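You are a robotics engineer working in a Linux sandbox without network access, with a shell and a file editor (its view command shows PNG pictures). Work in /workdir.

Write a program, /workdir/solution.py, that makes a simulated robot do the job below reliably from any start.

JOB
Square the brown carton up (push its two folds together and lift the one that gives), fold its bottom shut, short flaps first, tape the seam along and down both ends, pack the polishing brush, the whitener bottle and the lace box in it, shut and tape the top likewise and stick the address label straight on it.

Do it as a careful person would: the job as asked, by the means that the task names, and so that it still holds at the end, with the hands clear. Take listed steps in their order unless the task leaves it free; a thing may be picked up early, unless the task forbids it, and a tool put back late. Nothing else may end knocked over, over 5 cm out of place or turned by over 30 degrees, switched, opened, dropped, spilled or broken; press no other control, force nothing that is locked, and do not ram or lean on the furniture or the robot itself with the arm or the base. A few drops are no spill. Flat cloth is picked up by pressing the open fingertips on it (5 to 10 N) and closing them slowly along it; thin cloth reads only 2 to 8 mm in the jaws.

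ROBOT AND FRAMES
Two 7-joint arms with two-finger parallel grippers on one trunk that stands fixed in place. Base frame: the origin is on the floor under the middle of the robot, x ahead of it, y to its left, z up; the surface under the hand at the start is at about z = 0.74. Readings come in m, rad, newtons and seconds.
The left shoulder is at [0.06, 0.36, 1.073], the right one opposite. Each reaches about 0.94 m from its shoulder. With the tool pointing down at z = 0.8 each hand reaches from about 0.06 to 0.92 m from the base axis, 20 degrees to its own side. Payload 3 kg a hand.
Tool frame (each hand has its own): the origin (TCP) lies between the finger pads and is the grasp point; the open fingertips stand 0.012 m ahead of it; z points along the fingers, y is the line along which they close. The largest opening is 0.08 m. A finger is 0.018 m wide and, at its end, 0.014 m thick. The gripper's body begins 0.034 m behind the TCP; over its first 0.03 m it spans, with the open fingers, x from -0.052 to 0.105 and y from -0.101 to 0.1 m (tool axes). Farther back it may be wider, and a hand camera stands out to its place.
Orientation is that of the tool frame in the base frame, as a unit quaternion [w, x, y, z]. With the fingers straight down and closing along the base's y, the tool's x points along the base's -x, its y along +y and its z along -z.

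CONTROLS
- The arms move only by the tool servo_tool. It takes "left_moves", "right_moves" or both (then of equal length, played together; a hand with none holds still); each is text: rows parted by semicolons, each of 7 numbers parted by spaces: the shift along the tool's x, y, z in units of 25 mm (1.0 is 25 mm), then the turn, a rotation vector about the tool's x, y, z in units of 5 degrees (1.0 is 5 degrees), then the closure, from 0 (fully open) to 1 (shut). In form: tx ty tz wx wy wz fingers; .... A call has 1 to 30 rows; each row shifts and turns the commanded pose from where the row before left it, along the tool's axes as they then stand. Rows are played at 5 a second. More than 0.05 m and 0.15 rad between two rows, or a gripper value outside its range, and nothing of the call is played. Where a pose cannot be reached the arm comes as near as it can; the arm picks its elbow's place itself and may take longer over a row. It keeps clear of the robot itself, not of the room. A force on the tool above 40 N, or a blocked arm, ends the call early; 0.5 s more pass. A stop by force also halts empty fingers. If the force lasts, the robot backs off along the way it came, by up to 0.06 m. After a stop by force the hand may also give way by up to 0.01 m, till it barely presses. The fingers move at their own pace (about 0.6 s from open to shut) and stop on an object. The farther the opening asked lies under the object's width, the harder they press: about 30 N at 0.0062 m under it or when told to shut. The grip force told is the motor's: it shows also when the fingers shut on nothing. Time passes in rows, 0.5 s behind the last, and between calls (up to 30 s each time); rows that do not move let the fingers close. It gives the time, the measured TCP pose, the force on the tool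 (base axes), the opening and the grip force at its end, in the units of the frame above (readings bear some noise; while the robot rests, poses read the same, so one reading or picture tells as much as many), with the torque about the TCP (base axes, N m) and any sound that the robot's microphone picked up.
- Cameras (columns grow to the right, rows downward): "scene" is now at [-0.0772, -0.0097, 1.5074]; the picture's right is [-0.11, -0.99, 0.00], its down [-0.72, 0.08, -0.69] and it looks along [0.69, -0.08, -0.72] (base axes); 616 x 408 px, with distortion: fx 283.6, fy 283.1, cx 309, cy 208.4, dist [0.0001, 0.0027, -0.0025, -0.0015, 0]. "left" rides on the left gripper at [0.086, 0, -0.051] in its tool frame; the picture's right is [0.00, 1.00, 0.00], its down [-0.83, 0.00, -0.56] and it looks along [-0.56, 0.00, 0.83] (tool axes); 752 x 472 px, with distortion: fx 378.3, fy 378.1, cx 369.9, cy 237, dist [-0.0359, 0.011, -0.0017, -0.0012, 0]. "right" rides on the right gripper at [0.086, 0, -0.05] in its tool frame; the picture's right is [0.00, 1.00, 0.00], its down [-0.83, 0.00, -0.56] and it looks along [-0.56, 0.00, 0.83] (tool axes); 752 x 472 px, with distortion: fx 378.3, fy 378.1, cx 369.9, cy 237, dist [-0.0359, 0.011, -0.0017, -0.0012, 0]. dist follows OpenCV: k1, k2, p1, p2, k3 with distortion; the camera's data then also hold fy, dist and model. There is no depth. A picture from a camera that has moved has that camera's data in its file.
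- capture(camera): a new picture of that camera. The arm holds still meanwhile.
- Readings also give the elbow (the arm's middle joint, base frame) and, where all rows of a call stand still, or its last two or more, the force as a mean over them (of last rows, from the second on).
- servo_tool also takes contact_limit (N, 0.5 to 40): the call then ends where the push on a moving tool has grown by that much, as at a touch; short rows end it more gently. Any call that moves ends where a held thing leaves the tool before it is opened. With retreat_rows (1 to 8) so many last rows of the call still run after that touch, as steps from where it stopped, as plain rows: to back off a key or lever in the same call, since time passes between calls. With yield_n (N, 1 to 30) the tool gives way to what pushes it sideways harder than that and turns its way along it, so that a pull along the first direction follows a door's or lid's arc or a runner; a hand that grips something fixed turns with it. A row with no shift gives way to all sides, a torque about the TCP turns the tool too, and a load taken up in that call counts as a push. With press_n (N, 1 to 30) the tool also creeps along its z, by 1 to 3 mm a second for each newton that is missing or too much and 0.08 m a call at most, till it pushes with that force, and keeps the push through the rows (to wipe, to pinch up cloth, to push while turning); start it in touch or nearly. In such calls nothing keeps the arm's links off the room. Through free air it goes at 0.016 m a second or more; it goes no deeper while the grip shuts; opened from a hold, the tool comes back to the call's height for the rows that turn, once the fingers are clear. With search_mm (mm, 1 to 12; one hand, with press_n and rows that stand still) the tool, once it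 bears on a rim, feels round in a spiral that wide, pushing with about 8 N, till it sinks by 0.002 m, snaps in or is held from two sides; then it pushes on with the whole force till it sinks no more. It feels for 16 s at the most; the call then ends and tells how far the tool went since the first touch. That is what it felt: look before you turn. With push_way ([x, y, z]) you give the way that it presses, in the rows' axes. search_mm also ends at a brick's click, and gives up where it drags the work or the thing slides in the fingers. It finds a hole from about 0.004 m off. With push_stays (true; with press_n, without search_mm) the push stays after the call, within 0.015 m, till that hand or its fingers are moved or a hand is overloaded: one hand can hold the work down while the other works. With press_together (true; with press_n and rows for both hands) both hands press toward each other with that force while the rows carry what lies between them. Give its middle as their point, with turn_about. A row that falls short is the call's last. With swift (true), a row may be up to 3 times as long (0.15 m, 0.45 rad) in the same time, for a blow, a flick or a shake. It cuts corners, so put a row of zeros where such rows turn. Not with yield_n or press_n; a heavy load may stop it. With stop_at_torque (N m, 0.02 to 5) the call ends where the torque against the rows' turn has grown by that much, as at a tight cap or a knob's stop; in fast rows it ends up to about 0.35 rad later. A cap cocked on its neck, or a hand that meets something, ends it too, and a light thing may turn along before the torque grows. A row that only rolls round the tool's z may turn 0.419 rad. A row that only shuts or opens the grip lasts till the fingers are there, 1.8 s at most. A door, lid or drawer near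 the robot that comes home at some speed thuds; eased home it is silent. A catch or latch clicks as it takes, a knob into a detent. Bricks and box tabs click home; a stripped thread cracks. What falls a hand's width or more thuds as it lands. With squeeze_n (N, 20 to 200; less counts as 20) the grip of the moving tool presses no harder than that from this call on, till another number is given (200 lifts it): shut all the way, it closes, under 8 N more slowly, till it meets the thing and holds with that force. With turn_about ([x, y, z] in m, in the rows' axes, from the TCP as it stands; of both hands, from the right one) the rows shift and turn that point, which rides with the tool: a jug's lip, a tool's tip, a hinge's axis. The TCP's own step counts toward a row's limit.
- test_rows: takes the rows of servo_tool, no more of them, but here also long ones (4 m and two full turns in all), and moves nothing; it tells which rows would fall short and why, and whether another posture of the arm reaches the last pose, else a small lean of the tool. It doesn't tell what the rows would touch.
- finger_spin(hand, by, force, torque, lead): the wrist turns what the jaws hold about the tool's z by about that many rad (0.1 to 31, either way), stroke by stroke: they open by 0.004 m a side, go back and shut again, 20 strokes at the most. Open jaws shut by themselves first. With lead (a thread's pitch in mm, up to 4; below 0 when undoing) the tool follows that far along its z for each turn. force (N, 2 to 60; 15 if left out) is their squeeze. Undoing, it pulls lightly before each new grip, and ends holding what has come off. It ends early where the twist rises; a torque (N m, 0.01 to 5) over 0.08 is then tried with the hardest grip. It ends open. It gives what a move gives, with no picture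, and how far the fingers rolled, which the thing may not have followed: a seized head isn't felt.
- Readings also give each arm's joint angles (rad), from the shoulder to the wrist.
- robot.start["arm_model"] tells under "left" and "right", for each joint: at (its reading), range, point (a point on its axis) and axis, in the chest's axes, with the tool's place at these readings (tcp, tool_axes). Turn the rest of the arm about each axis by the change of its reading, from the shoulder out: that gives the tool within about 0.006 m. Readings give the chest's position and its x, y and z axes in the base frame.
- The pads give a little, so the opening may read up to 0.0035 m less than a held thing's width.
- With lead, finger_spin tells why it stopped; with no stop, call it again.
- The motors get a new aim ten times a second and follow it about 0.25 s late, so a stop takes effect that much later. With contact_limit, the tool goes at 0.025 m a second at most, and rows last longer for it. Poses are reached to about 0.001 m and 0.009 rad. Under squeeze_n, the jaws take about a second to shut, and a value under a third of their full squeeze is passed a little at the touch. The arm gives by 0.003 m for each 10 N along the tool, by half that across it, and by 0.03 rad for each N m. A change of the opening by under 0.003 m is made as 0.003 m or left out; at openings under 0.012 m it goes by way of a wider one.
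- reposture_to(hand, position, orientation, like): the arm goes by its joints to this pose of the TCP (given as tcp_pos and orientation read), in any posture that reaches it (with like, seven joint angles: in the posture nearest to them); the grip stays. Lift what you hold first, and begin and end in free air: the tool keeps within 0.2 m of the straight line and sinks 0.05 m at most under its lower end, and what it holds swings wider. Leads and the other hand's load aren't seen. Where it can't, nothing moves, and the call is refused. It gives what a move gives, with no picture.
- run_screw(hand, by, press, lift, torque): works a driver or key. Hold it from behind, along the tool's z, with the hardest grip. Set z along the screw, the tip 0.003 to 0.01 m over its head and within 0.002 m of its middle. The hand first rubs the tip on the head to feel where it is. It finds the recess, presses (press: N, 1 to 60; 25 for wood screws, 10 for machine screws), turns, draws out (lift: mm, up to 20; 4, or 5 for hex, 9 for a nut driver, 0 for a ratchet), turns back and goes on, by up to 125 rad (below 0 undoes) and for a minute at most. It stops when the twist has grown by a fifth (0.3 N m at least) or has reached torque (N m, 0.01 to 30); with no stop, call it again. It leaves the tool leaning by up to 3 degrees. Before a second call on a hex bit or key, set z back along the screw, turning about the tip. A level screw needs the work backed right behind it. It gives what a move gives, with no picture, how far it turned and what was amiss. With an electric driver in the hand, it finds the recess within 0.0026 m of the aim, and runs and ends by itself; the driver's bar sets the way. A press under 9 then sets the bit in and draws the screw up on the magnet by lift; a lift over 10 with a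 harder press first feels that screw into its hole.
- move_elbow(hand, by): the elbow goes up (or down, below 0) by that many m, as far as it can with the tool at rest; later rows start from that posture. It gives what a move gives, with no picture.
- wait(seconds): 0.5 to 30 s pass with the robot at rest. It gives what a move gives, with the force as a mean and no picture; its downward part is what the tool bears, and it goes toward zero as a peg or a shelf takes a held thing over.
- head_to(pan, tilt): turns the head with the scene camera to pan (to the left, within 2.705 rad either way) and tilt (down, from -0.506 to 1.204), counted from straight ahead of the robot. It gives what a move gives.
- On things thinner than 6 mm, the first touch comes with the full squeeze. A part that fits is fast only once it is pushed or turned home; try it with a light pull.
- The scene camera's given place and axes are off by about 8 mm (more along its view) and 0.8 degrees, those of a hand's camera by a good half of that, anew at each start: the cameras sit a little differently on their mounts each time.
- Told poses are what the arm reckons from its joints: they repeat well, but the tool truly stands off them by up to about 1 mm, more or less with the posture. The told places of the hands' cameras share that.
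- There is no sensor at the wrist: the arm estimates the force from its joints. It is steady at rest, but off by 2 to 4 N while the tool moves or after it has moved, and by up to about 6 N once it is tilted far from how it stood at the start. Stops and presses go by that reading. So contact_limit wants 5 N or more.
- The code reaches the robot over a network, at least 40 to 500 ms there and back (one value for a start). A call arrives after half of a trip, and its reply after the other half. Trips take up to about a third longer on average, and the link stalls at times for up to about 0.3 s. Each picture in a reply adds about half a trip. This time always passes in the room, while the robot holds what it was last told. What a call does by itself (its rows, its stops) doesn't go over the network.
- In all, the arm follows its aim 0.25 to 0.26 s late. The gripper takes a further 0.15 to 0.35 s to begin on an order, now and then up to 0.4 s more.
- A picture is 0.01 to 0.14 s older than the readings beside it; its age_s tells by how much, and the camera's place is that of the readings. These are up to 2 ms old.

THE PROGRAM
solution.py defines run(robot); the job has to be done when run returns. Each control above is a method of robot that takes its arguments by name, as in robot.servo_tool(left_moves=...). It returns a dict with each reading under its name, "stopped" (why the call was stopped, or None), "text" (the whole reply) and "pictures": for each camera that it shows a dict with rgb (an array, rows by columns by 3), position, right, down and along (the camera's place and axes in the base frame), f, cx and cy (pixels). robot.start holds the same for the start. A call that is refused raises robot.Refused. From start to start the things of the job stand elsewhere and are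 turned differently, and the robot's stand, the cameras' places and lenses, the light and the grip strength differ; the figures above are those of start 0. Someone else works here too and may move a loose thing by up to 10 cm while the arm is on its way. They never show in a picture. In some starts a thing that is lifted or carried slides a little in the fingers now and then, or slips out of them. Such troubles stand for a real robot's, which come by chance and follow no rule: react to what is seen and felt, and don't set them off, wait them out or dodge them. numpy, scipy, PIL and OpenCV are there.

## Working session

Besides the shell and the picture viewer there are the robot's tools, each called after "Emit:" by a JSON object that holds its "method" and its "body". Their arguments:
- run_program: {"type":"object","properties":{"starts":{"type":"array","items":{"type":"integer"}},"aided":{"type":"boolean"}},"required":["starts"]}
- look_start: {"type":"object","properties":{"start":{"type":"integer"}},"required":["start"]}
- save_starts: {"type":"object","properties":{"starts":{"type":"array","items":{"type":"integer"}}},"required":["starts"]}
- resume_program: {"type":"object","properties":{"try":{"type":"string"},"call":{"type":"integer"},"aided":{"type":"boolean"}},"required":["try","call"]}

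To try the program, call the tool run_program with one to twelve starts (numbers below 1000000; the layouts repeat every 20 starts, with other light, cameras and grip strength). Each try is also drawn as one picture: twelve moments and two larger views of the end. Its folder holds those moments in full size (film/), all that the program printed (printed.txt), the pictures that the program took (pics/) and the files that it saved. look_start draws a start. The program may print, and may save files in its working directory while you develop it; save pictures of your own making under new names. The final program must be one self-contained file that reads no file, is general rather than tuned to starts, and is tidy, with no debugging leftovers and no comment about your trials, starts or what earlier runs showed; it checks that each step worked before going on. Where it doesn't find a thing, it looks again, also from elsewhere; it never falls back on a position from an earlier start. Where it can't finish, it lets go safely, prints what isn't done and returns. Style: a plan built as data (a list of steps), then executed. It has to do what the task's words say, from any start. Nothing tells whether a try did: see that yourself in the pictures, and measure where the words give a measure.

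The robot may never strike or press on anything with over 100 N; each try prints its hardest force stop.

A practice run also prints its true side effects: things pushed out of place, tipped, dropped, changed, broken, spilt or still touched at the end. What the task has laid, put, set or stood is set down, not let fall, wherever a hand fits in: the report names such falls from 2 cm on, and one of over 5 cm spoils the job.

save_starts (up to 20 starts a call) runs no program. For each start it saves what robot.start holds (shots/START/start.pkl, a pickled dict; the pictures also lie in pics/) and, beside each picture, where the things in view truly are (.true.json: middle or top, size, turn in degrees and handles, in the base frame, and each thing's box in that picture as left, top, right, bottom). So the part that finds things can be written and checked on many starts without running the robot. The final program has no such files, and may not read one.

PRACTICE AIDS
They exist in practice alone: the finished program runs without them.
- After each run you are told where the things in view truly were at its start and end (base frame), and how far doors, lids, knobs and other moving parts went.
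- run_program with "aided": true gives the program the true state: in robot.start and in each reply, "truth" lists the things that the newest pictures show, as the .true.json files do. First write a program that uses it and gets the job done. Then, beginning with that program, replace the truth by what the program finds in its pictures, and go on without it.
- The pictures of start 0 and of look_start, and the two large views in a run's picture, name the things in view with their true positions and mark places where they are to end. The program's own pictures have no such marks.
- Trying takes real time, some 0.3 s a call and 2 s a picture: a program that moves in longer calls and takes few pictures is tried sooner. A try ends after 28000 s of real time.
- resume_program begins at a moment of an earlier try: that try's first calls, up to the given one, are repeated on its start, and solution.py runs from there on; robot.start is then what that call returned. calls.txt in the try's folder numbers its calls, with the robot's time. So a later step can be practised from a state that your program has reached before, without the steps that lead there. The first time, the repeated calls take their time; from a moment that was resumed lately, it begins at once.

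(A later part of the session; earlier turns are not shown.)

```bash
cd /workdir && ls parts dev runs && wc -l parts/*
```

```text
dev:
aid.py
base0.py
base1.py
c1.py
crops.py
exp.py
exp021.py
kin.py
last.sh
lib.py
mont.py
old_ways.py
ortho.py
p1.py
p2.py
p3.py
p4.py
p5.py
p6.py
pic.py
run.py
scenes.py
t1.py
t2.py
t3.py
t4.py
t5.py
t6.py
t7.py
t_kin.py
zoom.py

parts:
10_geometry.py
20_arm.py
30_planner.py
40_hands.py
44_views.py
46_carton.py
50_ways.py
60_bench.py
70_steps.py
80_plan.py

runs:
002_start4
003_start4
004_start4
005_start4
006_start4
007_start4
008_start4
009_start1
010_start1
011_start1
012_start1
013_start1
014_start1
015_start1
016_start1
017_start1
018_start1
019_start1
020_start1
021_start1
022_start1
023_start1
024_start1
025_start1
026_start1
027_start1
028_start1
029_start1
029_start19
029_start2
030_start0
030_start19
030_start3
031_start0
031_start10
031_start12
031_start18
031_start19
031_start3
031_start7
031_start8
  104 parts/10_geometry.py
   98 parts/20_arm.py
   97 parts/30_planner.py
  171 parts/40_hands.py
  194 parts/44_views.py
  160 parts/46_carton.py
  201 parts/50_ways.py
  103 parts/60_bench.py
   58 parts/70_steps.py
    6 parts/80_plan.py
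 1192 total
```

```bash
cd /workdir && cat parts/10_geometry.py parts/20_arm.py parts/30_planner.py
```

```text
import math
from collections import namedtuple

import cv2
import numpy as np
from scipy.optimize import least_squares
from scipy.spatial.transform import Rotation

HANDS = ("left", "right")
OTHER = {"left": "right", "right": "left"}
TABLE = 0.74
TIP = 0.012
OPEN = 0.08
X, Y, Z = np.eye(3)

Pose = namedtuple("Pose", "p R gap")
Block = namedtuple("Block", "centre axes half")


class Trouble(Exception):
    """A step did not work out."""


# ---------------------------------------------------------------- geometry

def vec(*values):
    return np.array(values, float)


def unit(v):
    return np.asarray(v, float) / np.linalg.norm(v)


def sin(degrees):
    return math.sin(math.radians(degrees))


def cos(degrees):
    return math.cos(math.radians(degrees))


def heading(degrees):
    return vec(cos(degrees), sin(degrees), 0)


def bearing(v):
    return math.degrees(math.atan2(v[1], v[0]))


def wrap(degrees, period=360):
    return (degrees + period / 2) % period - period / 2


def cross(a, b):
    return vec(a[1] * b[2] - a[2] * b[1], a[2] * b[0] - a[0] * b[2], a[0] * b[1] - a[1] * b[0])


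def turn(axis, degrees):
    """The matrix of a turn about a unit axis."""
    K = np.array([[0, -axis[2], axis[1]], [axis[2], 0, -axis[0]], [-axis[1], axis[0], 0]])
    return np.eye(3) + sin(degrees) * K + (1 - cos(degrees)) * K @ K


def tool_axes(fingers, camera):
    """The tool's axes with the fingers along one direction and the camera towards another."""
    z = unit(fingers)
    x = unit(camera - z * (camera @ z))
    return np.column_stack([x, cross(z, x), z])


def leaning(towards, degrees):
    """The fingers' direction when the wrist leans from upright towards a level direction."""
    return -Z * cos(degrees) - towards * sin(degrees)


def placed(point, R, own, gap):
    """The pose that brings a point of the tool (own, in its axes) to a point of the room."""
    return Pose(point - R @ own, R, gap)


def shifted(pose, by, gap=None):
    return Pose(pose.p + by, pose.R, pose.gap if gap is None else gap)


def upright_block(xy, yaw, length, width, low, high):
    return Block(vec(xy[0], xy[1], (low + high) / 2), turn(Z, yaw), vec(length, width, high - low) / 2)


def clearance(centres, radii, blocks):
    """The least distance from balls (... x m x 3) to any of the blocks."""
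    least = np.full(centres.shape[:-2], 1.0)
    for block in blocks:
        out = np.abs((centres - block.centre) @ block.axes) - block.half
        inside = np.minimum(np.maximum(np.maximum(out[..., 0], out[..., 1]), out[..., 2]), 0)
        np.maximum(out, 0, out=out)
        least = np.minimum(least, (np.sqrt(np.einsum("...i,...i", out, out)) + inside - radii).min(-1))
    return least


def between(a, ra, b, rb):
    """The least distance between two sets of balls."""
    square = (a * a).sum(-1)[..., :, None] + (b * b).sum(-1)[..., None, :] - 2 * a @ b.swapaxes(-1, -2)
    return (np.sqrt(np.maximum(square, 0)) - ra[:, None] - rb).min((-1, -2))


# ---------------------------------------------------------------- the arms

def _hand_balls():
    fingers = [((0, s * y, z), r) for s in (-1, 1)
               for y, z, r in ((0.007, 0.004, 0.009), (0.011, -0.009, 0.010), (0.017, -0.023, 0.012))]
    body = [((0, y, -0.055), 0.022) for y in np.linspace(-0.08, 0.08, 7)]
    body += [((0, y, -0.08), 0.028) for y in np.linspace(-0.075, 0.075, 5)]
    body += [((-0.037, 0, -0.062), 0.021), ((0.093, 0, -0.06), 0.02), ((0.06, 0, -0.075), 0.012)]
    body += [((0, y, -0.12), 0.028) for y in (-0.06, 0.06)]
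    body += [((0, 0, z), 0.048) for z in (-0.125, -0.165, -0.205, -0.24)]
    centres = np.array([c for c, _ in fingers + body], float)
    spread = np.zeros_like(centres)
    spread[:len(fingers), 1] = np.sign(centres[:len(fingers), 1]) / 2
    return centres, spread, np.array([r for _, r in fingers + body])


HAND_CENTRES, HAND_SPREAD, HAND_RADII = _hand_balls()
FINGER_BALLS = 6
NO_LOAD = (np.zeros((0, 3)), np.zeros(0))
TRUNK = Block(vec(-0.14, 0, 1.0), np.eye(3), vec(0.14, 0.11, 0.6))
FLOOR = upright_block((0.8, 0), 0, 1.2, 3, 0, TABLE)


def hand_balls(p, R, gap, load=NO_LOAD):
    """Balls that cover the hand and what it carries, for arrays of poses."""
    own = np.concatenate([HAND_CENTRES, load[0]])
    spread = np.concatenate([HAND_SPREAD, 0 * load[0]])
    own = own + np.asarray(gap)[..., None, None] * spread
    return p[..., None, :] + own @ R.swapaxes(-1, -2), np.concatenate([HAND_RADII, load[1]])


class Arm:
    """Kinematics and a ball model of one arm, for many postures at once."""

    def __init__(self, model, chest):
        self.at = np.array(model["at"])
        self.low, self.high = np.array(model["range"]).T
        self.axis = np.array([unit(a) for a in model["axis"]])
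        self.point = np.array(model["point"]) + chest
        self.tcp = np.array(model["tcp"]) + chest
        self.tool = Rotation.from_matrix(np.array(model["tool_axes"]).T).as_matrix()
        self.cross = np.array([np.cross(np.eye(3), a) for a in self.axis])
        self.inward = -np.sign(self.point[0, 1])
        self.base = self.point[0] - np.outer([0.0, 0.1, 0.2, 0.3], Z), vec(0.085, 0.072, 0.072, 0.09)

    def forward(self, q):
        """Joint points, joint axes, TCP and tool axes of postures (n x 7)."""
        d = (q - self.at)[..., None, None]
        turns = np.eye(3) + np.sin(d) * self.cross + (1 - np.cos(d)) * (self.cross @ self.cross)
        R, t = np.broadcast_to(np.eye(3), (len(q), 3, 3)), np.zeros((len(q), 3))
        points, axes = np.empty((2, len(q), 7, 3))
        for i in range(7):
            points[:, i], axes[:, i] = R @ self.point[i] + t, R @ self.axis[i]
            R = R @ turns[:, i]
            t = points[:, i] - R @ self.point[i]
        return points, axes, R @ self.tcp + t, R @ self.tool

    def solve(self, q, p, R, steps, ease=0.0):
        """Postures near q that reach the poses, and their misses; ease draws them away from the joints' ends."""
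        middle, half = (self.low + self.high) / 2, (self.high - self.low) / 2
        for k in range(steps + 1):
            points, axes, tcp, tool = self.forward(q)
            error = np.hstack([p - tcp, 0.3 * Rotation.from_matrix(R @ tool.swapaxes(1, 2)).as_rotvec()])
            if k == steps:
                return q, np.linalg.norm(error, axis=1)
            J = np.concatenate([np.cross(axes, tcp[:, None] - points), 0.3 * axes], 2)
            u = (q - middle) / half
            free = -ease * (k < steps - 3) * (0.1 * u + 3 * u ** 7)
            rest = error - np.einsum("nij,ni->nj", J, free)
            step = (J @ np.linalg.solve(J.swapaxes(1, 2) @ J + 2e-4 * np.eye(6), rest[..., None]))[..., 0] + free
            q = np.clip(q + step / np.maximum(1, np.abs(step).max(1, keepdims=True) / 0.6), self.low, self.high)

    def slack(self, q):
        """How far a posture is from the nearest end of a joint, a stretched elbow counting as one."""
        return np.minimum(np.minimum(q - self.low, self.high - q).min(-1), 0.6 * (q[..., 3] - 0.55))

    def balls(self, q):
        """Balls that cover upper arm (5), forearm (5) and wrist (2)."""
        P, A, _, _ = self.forward(q.reshape(-1, 7))
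        along = A[:, 4] * np.sign(np.sum(A[:, 4] * (P[:, 4] - P[:, 3]), 1))[:, None]
        out = [(P[:, 1] + k * (P[:, 2] - P[:, 1]), 0.064) for k in (0.3, 0.55, 0.8)]
        out += [(P[:, 3] + k * A[:, 3], 0.064) for k in (-0.05, 0.05)]
        out += [(P[:, 4] - k * along, 0.06) for k in (0.3, 0.23)]
        out += [(P[:, 4] - k * along + 0.075 * self.inward * A[:, 5], 0.04) for k in (0.16, 0.1, 0.05)]
        out += [(P[:, 4] + k * self.inward * A[:, 5], 0.055) for k in (0.0, 0.07)]
        centres = np.stack([c for c, _ in out], 1)
        return centres.reshape(q.shape[:-1] + (len(out), 3)), np.array([r for _, r in out])

    def room(self, q, hand, blocks):
        """The arm's clearance from the blocks, from the trunk, from its own base and from its own hand."""
        centres, radii = self.balls(q)
        return np.minimum.reduce([
            clearance(centres, radii, [TRUNK, *blocks]),
            between(centres[..., 5:, :], radii[5:], *self.base),
            between(*hand, *self.base),
            between(*hand, centres[..., :9, :], radii[:9]) + 0.01])


# ---------------------------------------------------------------- choosing postures

Way = namedtuple("Way", "poses side cost note", defaults=(0, 0.0, None))
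Choice = namedtuple("Choice", "way postures balls merit")


def merit(slack, room):
    """1 and more is comfortable, below 0 is impossible."""
    slack, room = (slack - 0.04) / 0.2, room / 0.02
    return np.minimum(np.minimum(slack, room), 1) + 0.1 * np.clip(slack, 0, 3) + 0.05 * np.clip(room, 0, 3)


class Planner:
    """Picks, among several ways to do a step, the one that leaves the arms most room."""

    def __init__(self, start):
        chest = np.array(start["chest position"])
        self.arms = {h: Arm(start["arm_model"][h], chest) for h in HANDS}
        self.random = np.random.default_rng(0)

    def seeds(self, hand, targets, each):
        arm = self.arms[hand]
        n = len(targets) * each
        q = self.random.uniform([0, -0.6, -1.5, 1.2, -2.2, 0.4, arm.low[6] + 0.5],
                                [0, 0.9, 1.5, 2.6, 2.2, 2.2, arm.high[6] - 0.5], (n, 7))
        offset = np.repeat(targets, each, 0) - arm.point[0]
        q[:, 0] = arm.axis[0, 2] * np.arctan2(offset[:, 1], offset[:, 0]) - 0.7 * q[:, 2]
        return np.clip(q, arm.low, arm.high)

    def rate(self, hand, ways, blocks, bulk=(), load=NO_LOAD, each=12, posture=None):
        """Follows all ways from several postures, best first. Only fingers and load may touch the bulk."""
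        arm = self.arms[hand]
        p = np.array([[pose.p for pose in way.poses] for way in ways])
        R = np.array([[pose.R for pose in way.poses] for way in ways])
        centres, radii = hand_balls(p, R, [[pose.gap for pose in way.poses] for way in ways], load)
        body = slice(FINGER_BALLS, len(HAND_RADII))
        hand_room = np.minimum(2 * clearance(centres, radii, [TRUNK, *blocks]),
                               3 * clearance(centres[..., body, :], radii[body], [FLOOR, *bulk]) + 0.012).min(1)
        index = np.flatnonzero(hand_room > 0)
        if not len(index):
            return []
        if posture is None:
            q = self.seeds(hand, p[index, 0], each)
            index = np.repeat(index, each)
            q, miss = arm.solve(q, p[index, 0], R[index, 0], 14, ease=0.15)
        else:
            q, miss = arm.solve(np.tile(posture, (len(index), 1)), p[index, 0], R[index, 0], 5)
        track = q[:, None]
        for k in range(1, p.shape[1] + 1):
            good = (miss < 0.003) & (arm.slack(q) > 0.04)
            index, track = index[good], track[good]
            if not len(index):
                return []
            if k < p.shape[1]:
                q, miss = arm.solve(track[:, -1], p[index, k], R[index, k], 3)
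                miss += np.abs(q - track[:, -1]).max(1) > 1.0
                track = np.concatenate([track, q[:, None]], 1)
        room = arm.room(track, (centres[index], radii), [FLOOR, *blocks, *bulk]).min(1)
        worth = merit(arm.slack(track).min(1), np.minimum(room, hand_room[index]))
        worth -= np.array([way.cost for way in ways])[index] * (worth > 0) * np.minimum(worth, 1)
        worth *= 1 - 0.04 * np.abs(track[:, 0, :3]).sum(1)
        links, link_radii = arm.balls(track)
        return [Choice(ways[index[i]], track[i],
                       (np.concatenate([links[i], centres[index[i]]], 1), np.concatenate([link_radii, radii])),
                       worth[i]) for i in np.argsort(-worth) if worth[i] > 0]

    @staticmethod
    def pair(lefts, rights, keep=14):
        """The best two choices, one for each hand, that belong together and keep clear of each other."""
        best, best_merit = None, 0
        for side in {choice.way.side for choice in lefts}:
            L, R = (varied([c for c in choices if c.way.side == side], keep) for choices in (lefts, rights))
            if not L or not R:
                continue
            right_balls = np.array([c.balls[0] for c in R])
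            for left in L:
                if left.merit <= best_merit:
                    break
                room = between(*left.balls, right_balls, R[0].balls[1]).min(1)
                own = np.array([c.merit for c in R])
                worth = np.minimum(np.minimum(own, left.merit), room / 0.02) + 0.01 * (own + left.merit) * (room > 0)
                if worth.max() > best_merit:
                    best, best_merit = {"left": left, "right": R[worth.argmax()]}, worth.max()
        return best, best_merit


def varied(choices, keep):
    """The best few choices, leaving out those that repeat a way in nearly the same posture."""
    kept = []
    for choice in choices:
        if all(c.way is not choice.way or np.abs(c.postures[0] - choice.postures[0]).max() > 0.45 for c in kept):
            kept.append(choice)
            if len(kept) == keep:
                break
    return kept
```

```bash
cd /workdir && cat parts/40_hands.py parts/44_views.py
```

```text
# ---------------------------------------------------------------- moving

class Hands:
    """Drives both arms and keeps track of what they were told."""

    def __init__(self, robot):
        self.robot = robot
        self.planner = Planner(robot.start)
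        self.now = robot.start
        self.aim = {h: self.pose(h) for h in HANDS}
        self.load = {h: NO_LOAD for h in HANDS}

    def pose(self, hand):
        w, x, y, z = self.now[hand + "_orientation"]
        return Pose(np.array(self.now[hand + "_tcp_pos"]), Rotation.from_quat([x, y, z, w]).as_matrix(),
                    self.now[hand + "_finger_gap"])

    def posture(self, hand):
        return np.array(self.now[hand + "_joint angles"])

    def force(self, hand):
        return np.array(self.now[hand + "_contact_force"])

    def gap(self, hand):
        return self.now[hand + "_finger_gap"]

    def wait(self, seconds):
        self.now = self.robot.wait(seconds=seconds)

    def follow(self, tracks, step=0.04, swing=0.13, hold=0, **options):
        """Takes the hands through their poses together. Tells whether a touch ended it early."""
        rows = {h: [self.aim[h]] for h in tracks}
        for goals in zip(*tracks.values()):
            legs = {h: (rows[h][-1], goal, Rotation.from_matrix(rows[h][-1].R.T @ goal.R).as_rotvec())
                    for h, goal in zip(tracks, goals)}
            count = max(math.ceil(max(np.linalg.norm(b.p - a.p) / step, np.linalg.norm(w) / swing, 0.5) - 1e-6)
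                        for a, b, w in legs.values())
            for h, (a, b, w) in legs.items():
                rows[h] += [Pose(a.p + (b.p - a.p) * k, a.R @ Rotation.from_rotvec(w * k).as_matrix(), b.gap)
                            for k in np.arange(1, count + 1) / count]
        for h in rows:
            rows[h] += [rows[h][-1]] * hold
        for first in range(0, len(next(iter(rows.values()))) - 1, 30):
            part = {h: rows[h][first:first + 31] for h in rows}
            self.now = self.robot.servo_tool(**{h + "_moves": self.text(part[h]) for h in part}, **options)
            short = "out of reach" in self.now["text"]
            for h in part:
                free = short or self.now["stopped"] or "press_n" in options
                self.aim[h] = self.pose(h)._replace(gap=part[h][-1].gap) if free else part[h][-1]
            if short:
                raise Trouble(next(line for line in self.now["text"].split("\n") if "out of reach" in line))
            if self.now["stopped"]:
                if "contact_limit" in options and "changed by" in self.now["stopped"]:
                    return True
                raise Trouble(self.now["stopped"])
        return False

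    @staticmethod
    def text(poses):
        rows = []
        for a, b in zip(poses, poses[1:]):
            spin = Rotation.from_matrix(a.R.T @ b.R).as_rotvec(degrees=True) / 5
            closure = min(1.0, max(0.0, 1 - b.gap / OPEN))
            rows.append(" ".join(f"{v:.5f}" for v in (*(a.R.T @ (b.p - a.p) / 0.025), *spin, closure)))
        return ";".join(rows)

    def move(self, hand, *poses, **options):
        return self.follow({hand: poses}, **options)

    def shift(self, hand, by, gap=None, **options):
        return self.move(hand, shifted(self.aim[hand], by, gap), **options)

    def grip(self, gaps, hold=3, **options):
        self.follow({h: [self.aim[h]._replace(gap=gap)] for h, gap in gaps.items()}, hold=hold, **options)

    def balls(self, hand, q):
        """Balls that cover an arm, its hand and its load in postures q (n x 7)."""
        arm = self.planner.arms[hand]
        _, _, p, R = arm.forward(q)
        own = hand_balls(p, R, np.full(len(q), max(self.gap(hand), self.aim[hand].gap)), self.load[hand])
        links = arm.balls(q)
        return own, (np.concatenate([links[0], own[0]], 1), np.concatenate([links[1], own[1]]))

    def all_balls(self):
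        sets = [self.planner.arms[h].base for h in HANDS]
        for h in HANDS:
            centres, radii = self.balls(h, self.posture(h)[None])[1]
            sets.append((centres[0], radii))
        return [np.concatenate(column) for column in zip(*sets)]

    def room(self, hand, q, other, blocks):
        own, whole = self.balls(hand, q)
        return np.minimum.reduce([clearance(*own, [TRUNK, *blocks]), self.planner.arms[hand].room(q, own, blocks),
                                  between(*whole, *self.balls(OTHER[hand], other[None])[1]) - 0.01])

    def route(self, hand, begin, end, other, blocks):
        """Postures to pass through so that the arm gets from begin to end clear of everything, or None."""
        arm, random = self.planner.arms[hand], self.planner.random
        needed = min(0.03, self.room(hand, np.array([begin, end]), other, blocks).min() - 0.004)
        if needed < -0.025:
            return None
        k = np.linspace(0, 1, 14)[:, None]

        def free(a, b):
            line = a[..., None, :] + (b - a)[..., None, :] * k
            return self.room(hand, line.reshape(-1, 7), other, blocks).reshape(-1, len(k)).min(1) > needed

        if free(begin, end)[0]:
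            return [end]
        for spread in (0.3, 0.6, 0.9):
            vias = begin + (end - begin) * random.uniform(0.1, 0.9, (120, 1)) + random.normal(0, spread, (120, 7))
            vias = vias[arm.slack(vias) > 0.15]
            vias = vias[np.argsort(np.linalg.norm(vias - begin, axis=1) + np.linalg.norm(vias - end, axis=1))]
            vias = vias[self.room(hand, vias, other, blocks) > 0.04]
            vias = vias[free(begin, vias)] if len(vias) else vias
            vias = vias[free(vias, end)] if len(vias) else vias
            if len(vias):
                return [vias[0], end]
        return None

    def swing(self, hand, route, last=None):
        """Goes through the postures by the joints, in legs short enough to stay on the checked line."""
        for end in route:
            begin = self.posture(hand)
            legs = math.ceil(np.abs((end - begin) * vec(1, 1, 1, 1, 0.7, 0.7, 0.4)).max() / 0.9 - 0.01 * (not last))
            for k in range(1, legs + 1):
                q = begin + (end - begin) * k / legs
                _, _, p, R = self.planner.arms[hand].forward(q[None])
                p, R = (last.p, last.R) if last and end is route[-1] and k == legs else (p[0], R[0])
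                x, y, z, w = Rotation.from_matrix(R).as_quat()
                try:
                    self.now = self.robot.reposture_to(hand=hand, position=p.tolist(), orientation=[w, x, y, z],
                                                       like=q.tolist())
                except self.robot.Refused as refusal:
                    raise Trouble(f"the {hand} arm found no way: {refusal}") from None
                if self.now["stopped"]:
                    self.aim[hand] = self.pose(hand)._replace(gap=self.aim[hand].gap)
                    raise Trouble(self.now["stopped"])
                self.aim[hand] = Pose(p, R, self.aim[hand].gap)

    def parking(self, hand):
        """A posture high up on the arm's own side."""
        arm = self.planner.arms[hand]
        p, R = vec(0.42, -arm.inward * 0.40, 1.2), tool_axes(-Z, -X)
        return arm.solve(vec(0, -0.2, 0, 2.0, 0, 1.2, 0)[None], p, R, 12)[0][0]

    def take_up(self, choices, blocks):
        """Brings the arms to the first postures of their choices, making way for each other where need be."""
        self.go([(h, c.postures[0], c.way.poses[0]) for h, c in choices.items()], blocks)

    def park(self, hands, blocks):
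        self.go([(h, self.parking(h), None) for h in hands], blocks)

    def go(self, goals, blocks):
        blocks = [FLOOR, *blocks]
        parks = [(h, self.parking(h), None) for h in HANDS]
        for before in ([], parks[:1], parks[1:], parks, parks[::-1]):
            for order in (goals, goals[::-1])[:len(goals)]:
                q, routes = {h: self.posture(h) for h in HANDS}, []
                for hand, end, last in before + order:
                    routes.append((hand, self.route(hand, q[hand], end, q[OTHER[hand]], blocks), last))
                    if routes[-1][1] is None:
                        break
                    q[hand] = end
                else:
                    for hand, route, last in routes:
                        self.swing(hand, route, last)
                    return
        raise Trouble("the arms found no free way")


# ---------------------------------------------------------------- pictures

class View:
    """An undistorted picture with its camera's place, the colours relative to the table's, and what the arms hide."""

    def __init__(self, picture, mount, balls):
        self.mount = mount
        self.told_place = np.array(picture["position"])
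        self.told_axes = np.column_stack([picture[axis] for axis in ("right", "down", "along")])
        self.focus = vec(picture["f"], picture.get("fy", picture["f"]))
        self.centre = vec(picture["cx"], picture["cy"])
        K = np.array([[self.focus[0], 0, self.centre[0]], [0, self.focus[1], self.centre[1]], [0, 0, 1]])
        rgb = cv2.undistort(np.asarray(picture["rgb"], np.float32), K, np.array(picture.get("dist", np.zeros(5))))
        self.size = np.array(rgb.shape[1::-1])
        red, green, blue = np.moveaxis(np.log(cv2.GaussianBlur(rgb, (0, 0), 0.8) + 8), 2, 0)
        colour = np.dstack([green, red - green, blue - green])
        self.rays = self.ray(np.dstack(np.meshgrid(*(np.arange(n) for n in self.size))))
        self.arm_depth = self.depth_of(*balls)
        wood = (np.abs(colour - vec(4.9, 0.1, -0.35)) < vec(1.1, 0.22, 0.26)).all(2) & (self.arm_depth > 2)
        self.colour = (colour - (np.median(colour[wood], 0) if wood.any() else 0)).astype(np.float32)
        redness = self.colour[..., 1] - 0.5 * self.colour[..., 2]
        self.tone = np.dstack([2 * np.exp(self.colour[..., 0] / 2), 2.5 * redness])
        self.card = np.interp(cv2.GaussianBlur(redness, (0, 0), 1.2), (-0.08, 0, 0.04, 0.1, 0.16), (-1, 0, 1, 1, -1))

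    def camera(self):
        """The camera's place and axes, set right by what is known of its mount."""
        return (self.told_place + self.told_axes @ self.mount[:3],
                self.told_axes @ cv2.Rodrigues(self.mount[3:].copy())[0])

    def ray(self, pixels):
        flat = (pixels - self.centre) / self.focus
        rays = np.concatenate([flat, np.ones_like(flat[..., :1])], -1) @ self.camera()[1].T
        return rays / np.linalg.norm(rays, axis=-1, keepdims=True)

    def project(self, points):
        place, axes = self.camera()
        own = (points - place) @ axes
        return own[..., :2] / np.maximum(own[..., 2:], 0.01) * self.focus + self.centre

    def on_level(self, rays, z):
        place = self.camera()[0]
        return place + rays * (z - place[2]) / np.minimum(rays[..., 2:], -1e-3)

    def depth_of(self, centres, radii):
        """For each pixel, how far away the nearest of the balls is."""
        offsets = centres - self.camera()[0]
        far = np.linalg.norm(offsets, axis=1)
        apart = far > radii + 0.035
        offsets, far, radii = offsets[apart], far[apart], radii[apart] + 0.004 + 0.012 * far[apart]
        hit = self.rays[2::4, 2::4] @ offsets.T > np.sqrt(far ** 2 - radii ** 2)
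        return cv2.resize(np.where(hit, far - radii, 9).min(2, initial=9), self.size, interpolation=cv2.INTER_NEAREST)

    def sample(self, image, pixels):
        flat = pixels.reshape(len(pixels), -1, 2).astype(np.float32)
        values = cv2.remap(image.astype(np.float32, copy=False), flat, None, cv2.INTER_LINEAR)
        return values.reshape(pixels.shape[:-1] + image.shape[2:])

    def shows(self, points):
        """Whether points lie in the picture and in front of the arms."""
        depth = self.sample(cv2.erode(self.arm_depth, np.ones((3, 3))), self.project(points))
        return depth > np.linalg.norm(points - self.camera()[0], axis=-1)


# ---------------------------------------------------------------- the loose things

Kind = namedtuple("Kind", "parts colour yaws")
Sighting = namedtuple("Sighting", "pose view outline match seen")


def prism(x, y, length, width, low, high, rounding=0.0):
    """The corners of an upright block or cylinder that stands on the table, in its thing's axes."""
    corners = [vec(x + np.sign(cos(a)) * (length / 2 - rounding), y + np.sign(sin(a)) * (width / 2 - rounding), 0)
               + rounding * heading(a) for a in (np.arange(7.5, 360, 15) if rounding else range(45, 360, 90))]
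    return np.array([corner + (TABLE + z) * Z for corner in corners for z in (low, high)])


def white(light, red, blue):
    return (light > np.maximum(-0.35, cv2.dilate(light, np.ones((7, 7))) - 0.5)) & (blue > 0.11) & (abs(red + 0.11) < 0.14)


BRUSH, BOTTLE, BOX, LABEL = "polishing brush", "whitener bottle", "lace box", "address label"
GUN, LEAFLET = "tape gun", "leaflet"
GOODS = (BOX, BRUSH, BOTTLE)
KINDS = {
    BOX: Kind([prism(0, 0, 0.085, 0.048, 0.001, 0.03)],
              lambda light, red, blue: (red > 0.17) & (red - blue > 0.38), (-60, 0, 60)),
    BRUSH: Kind([prism(0, 0, 0.118, 0.041, 0.021, 0.035, 0.011)],
                lambda light, red, blue: (red + 0.5 * blue > 0.085) & (red < 0.4) & (blue > -0.13) & (red > 0.02),
                (-60, 0, 60)),
    BOTTLE: Kind([prism(0, 0, 0.028, 0.028, 0.0555, 0.071, 0.014)], lambda light, red, blue: red < -0.3, (0,)),
    GUN: Kind([prism(0.036, 0.0095, 0.074, 0.074, 0.0535, 0.0545, 0.037),
               prism(-0.087, -0.017, 0.129, 0.02, 0.016, 0.044, 0.004)],
              lambda light, red, blue: (red > 0.36) & (blue > -0.12), range(0, 360, 60)),
    LABEL: Kind([prism(0, 0, 0.114, 0.076, 0.0745, 0.075)], white, (-30, 0, 30)),
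    LEAFLET: Kind([np.array([(x, y, z) for y in (-0.21, 0.21) for x, z in ((0, TABLE), (0.09, 1.005))])], white, (0,)),
}


def posed(points, pose):
    """Points of a thing that stands at (x, y, yaw)."""
    return points @ turn(Z, pose[2]).T + vec(pose[0], pose[1], 0)


def hulls(view, kind, pose):
    flat = [view.project(posed(part, pose)) for part in kind.parts]
    return [points[cv2.convexHull(points.astype(np.float32), returnPoints=False)[:, 0]] for points in flat]


def misfit(view, kind, pose, outline):
    """How many pixels the outline lies outside of the thing, less an even spread that blur accounts for."""
    distances = []
    for hull in hulls(view, kind, pose):
        sides = np.roll(hull, -1, 0) - hull
        normals = sides[:, ::-1] * (1, -1) / (np.linalg.norm(sides, axis=1, keepdims=True) + 1e-9)
        distances.append((outline @ normals.T - (hull * normals).sum(1)).max(1))
    distances = np.min(distances, 0)
    return distances - np.clip(np.average(distances, weights=1 / (1 + (distances / 2) ** 4)), -1.5, 1.5)


def sightings(view, kind, table):
    """Every patch of the kind's colour on the table, with the pose that fits it and how well, the best first."""
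    floor = view.on_level(view.rays, TABLE)
    free = (view.arm_depth > 2) & (np.abs(floor - table.centre)[..., :2] < table.half[:2] - 0.004).all(2)
    inner = cv2.erode(free.astype(np.uint8), np.ones((5, 5)), borderValue=0)
    mask = cv2.morphologyEx((kind.colour(*np.moveaxis(view.colour, 2, 0)) & free).astype(np.uint8),
                            cv2.MORPH_CLOSE, np.ones((3, 3)))
    mask = cv2.morphologyEx(mask, cv2.MORPH_OPEN, np.ones((3, 3)))
    corners = np.concatenate(kind.parts)
    middle, reach = corners.mean(0), np.linalg.norm(np.ptp(corners, axis=0)[:2])
    patches = [c[:, 0] for c in cv2.findContours(mask, cv2.RETR_EXTERNAL, cv2.CHAIN_APPROX_NONE)[0] if len(c) > 14]
    places = np.array([view.on_level(view.ray(patch.mean(0)), middle[2]) for patch in patches])
    found = []
    for patch, place in zip(patches, places):
        group = [patch] if len(kind.parts) == 1 else [
            p for p, other in zip(patches, places) if np.linalg.norm(other - place) < 0.7 * reach]
        outline = np.concatenate(group)
        spread = view.on_level(view.ray(outline), middle[2])
        outline = outline[inner[outline[:, 1], outline[:, 0]] > 0].astype(float)
        if len(outline) < 12 or not 0.4 < np.linalg.norm(np.ptp(spread, axis=0)) / reach < 2.6:
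            continue
        outline = outline[::1 + len(outline) // 90]
        fits = [least_squares(lambda pose: misfit(view, kind, pose, outline),
                              [*(spread.mean(0) - turn(Z, yaw) @ middle)[:2], yaw], x_scale=(0.01, 0.01, 10),
                              loss="soft_l1", max_nfev=12) for yaw in kind.yaws]
        pose = least_squares(lambda pose: misfit(view, kind, pose, outline), min(fits, key=lambda f: f.cost).x,
                             x_scale=(0.01, 0.01, 10), loss="cauchy", max_nfev=20).x
        pose[2] = wrap(pose[2])
        model = np.zeros_like(mask)
        shapes = [hull.round().astype(np.int32) for hull in hulls(view, kind, pose)]
        for shape in shapes:
            cv2.fillConvexPoly(model, shape, 1)
        filled = cv2.fillPoly(np.zeros_like(mask), group, 1) > 0
        model = (model > 0) & free
        found.append(Sighting(pose, view, outline, (model & filled).sum() / (model | filled).sum(),
                              model.sum() / (1 + sum(cv2.contourArea(shape) for shape in shapes))))
    return sorted(found, key=lambda s: -s.match * min(1, s.seen + 0.2))


def table_top(view):
    """The table, from where its wood begins ahead of the robot and ends to the right."""
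    xs, ys = np.arange(0.1, 1.3, 0.004), np.arange(0.3, -1.4, -0.01)
    grid = np.stack(np.broadcast_arrays(xs[:, None], ys, TABLE), -1)
    light, red, blue = np.moveaxis(view.sample(view.colour, view.project(grid)), 2, 0)
    shown = view.shows(grid)
    wood = (light > -0.45) & (np.abs(red) < 0.12) & (np.abs(blue) < 0.1) & shown
    ahead = ys > -0.45
    rows = np.flatnonzero(wood[:, ahead].sum(1) > 0.5 * np.maximum(shown[:, ahead].sum(1), 20))
    if not len(rows):
        raise Trouble("the table is not to be seen")
    front = xs[rows[0]]
    deep = (xs > front + 0.25) & (xs < front + 0.6)
    right = ys[np.flatnonzero(wood[deep].sum(0) > 0.3 * np.maximum(shown[deep].sum(0), 10))[-1]]
    return upright_block((front + 0.34, right + 1.0), 0, 0.68, 2.0, TABLE - 0.04, TABLE)


def calibrate(seen, mounts):
    """Adjusts the cameras' mounts so that all sightings of each thing agree. Gives the things' poses."""
    names = list(seen)
    spread = np.concatenate([np.repeat((0.006, 0.01) if camera == "scene" else (0.003, 0.005), 3) for camera in mounts])

    def residuals(numbers):
        for mount, values in zip(mounts.values(), numbers[:18].reshape(3, 6)):
            mount[:] = values
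        misses = [misfit(s.view, KINDS[name], pose, s.outline) for name, pose in zip(names, numbers[18:].reshape(-1, 3))
                  for s in seen[name]]
        return np.concatenate([numbers[:18] / spread]
                              + [np.sign(m) * np.sqrt(np.log1p(m ** 2) * 20 / len(m)) for m in misses])

    numbers = np.concatenate([np.zeros(18)] + [np.median([s.pose for s in seen[name]], 0) for name in names])
    scale = np.concatenate([spread, np.tile((0.005, 0.005, 3), len(names))])
    numbers = least_squares(residuals, numbers, x_scale=scale, max_nfev=40, ftol=1e-4).x
    residuals(numbers)
    return dict(zip(names, numbers[18:].reshape(-1, 3)))
```

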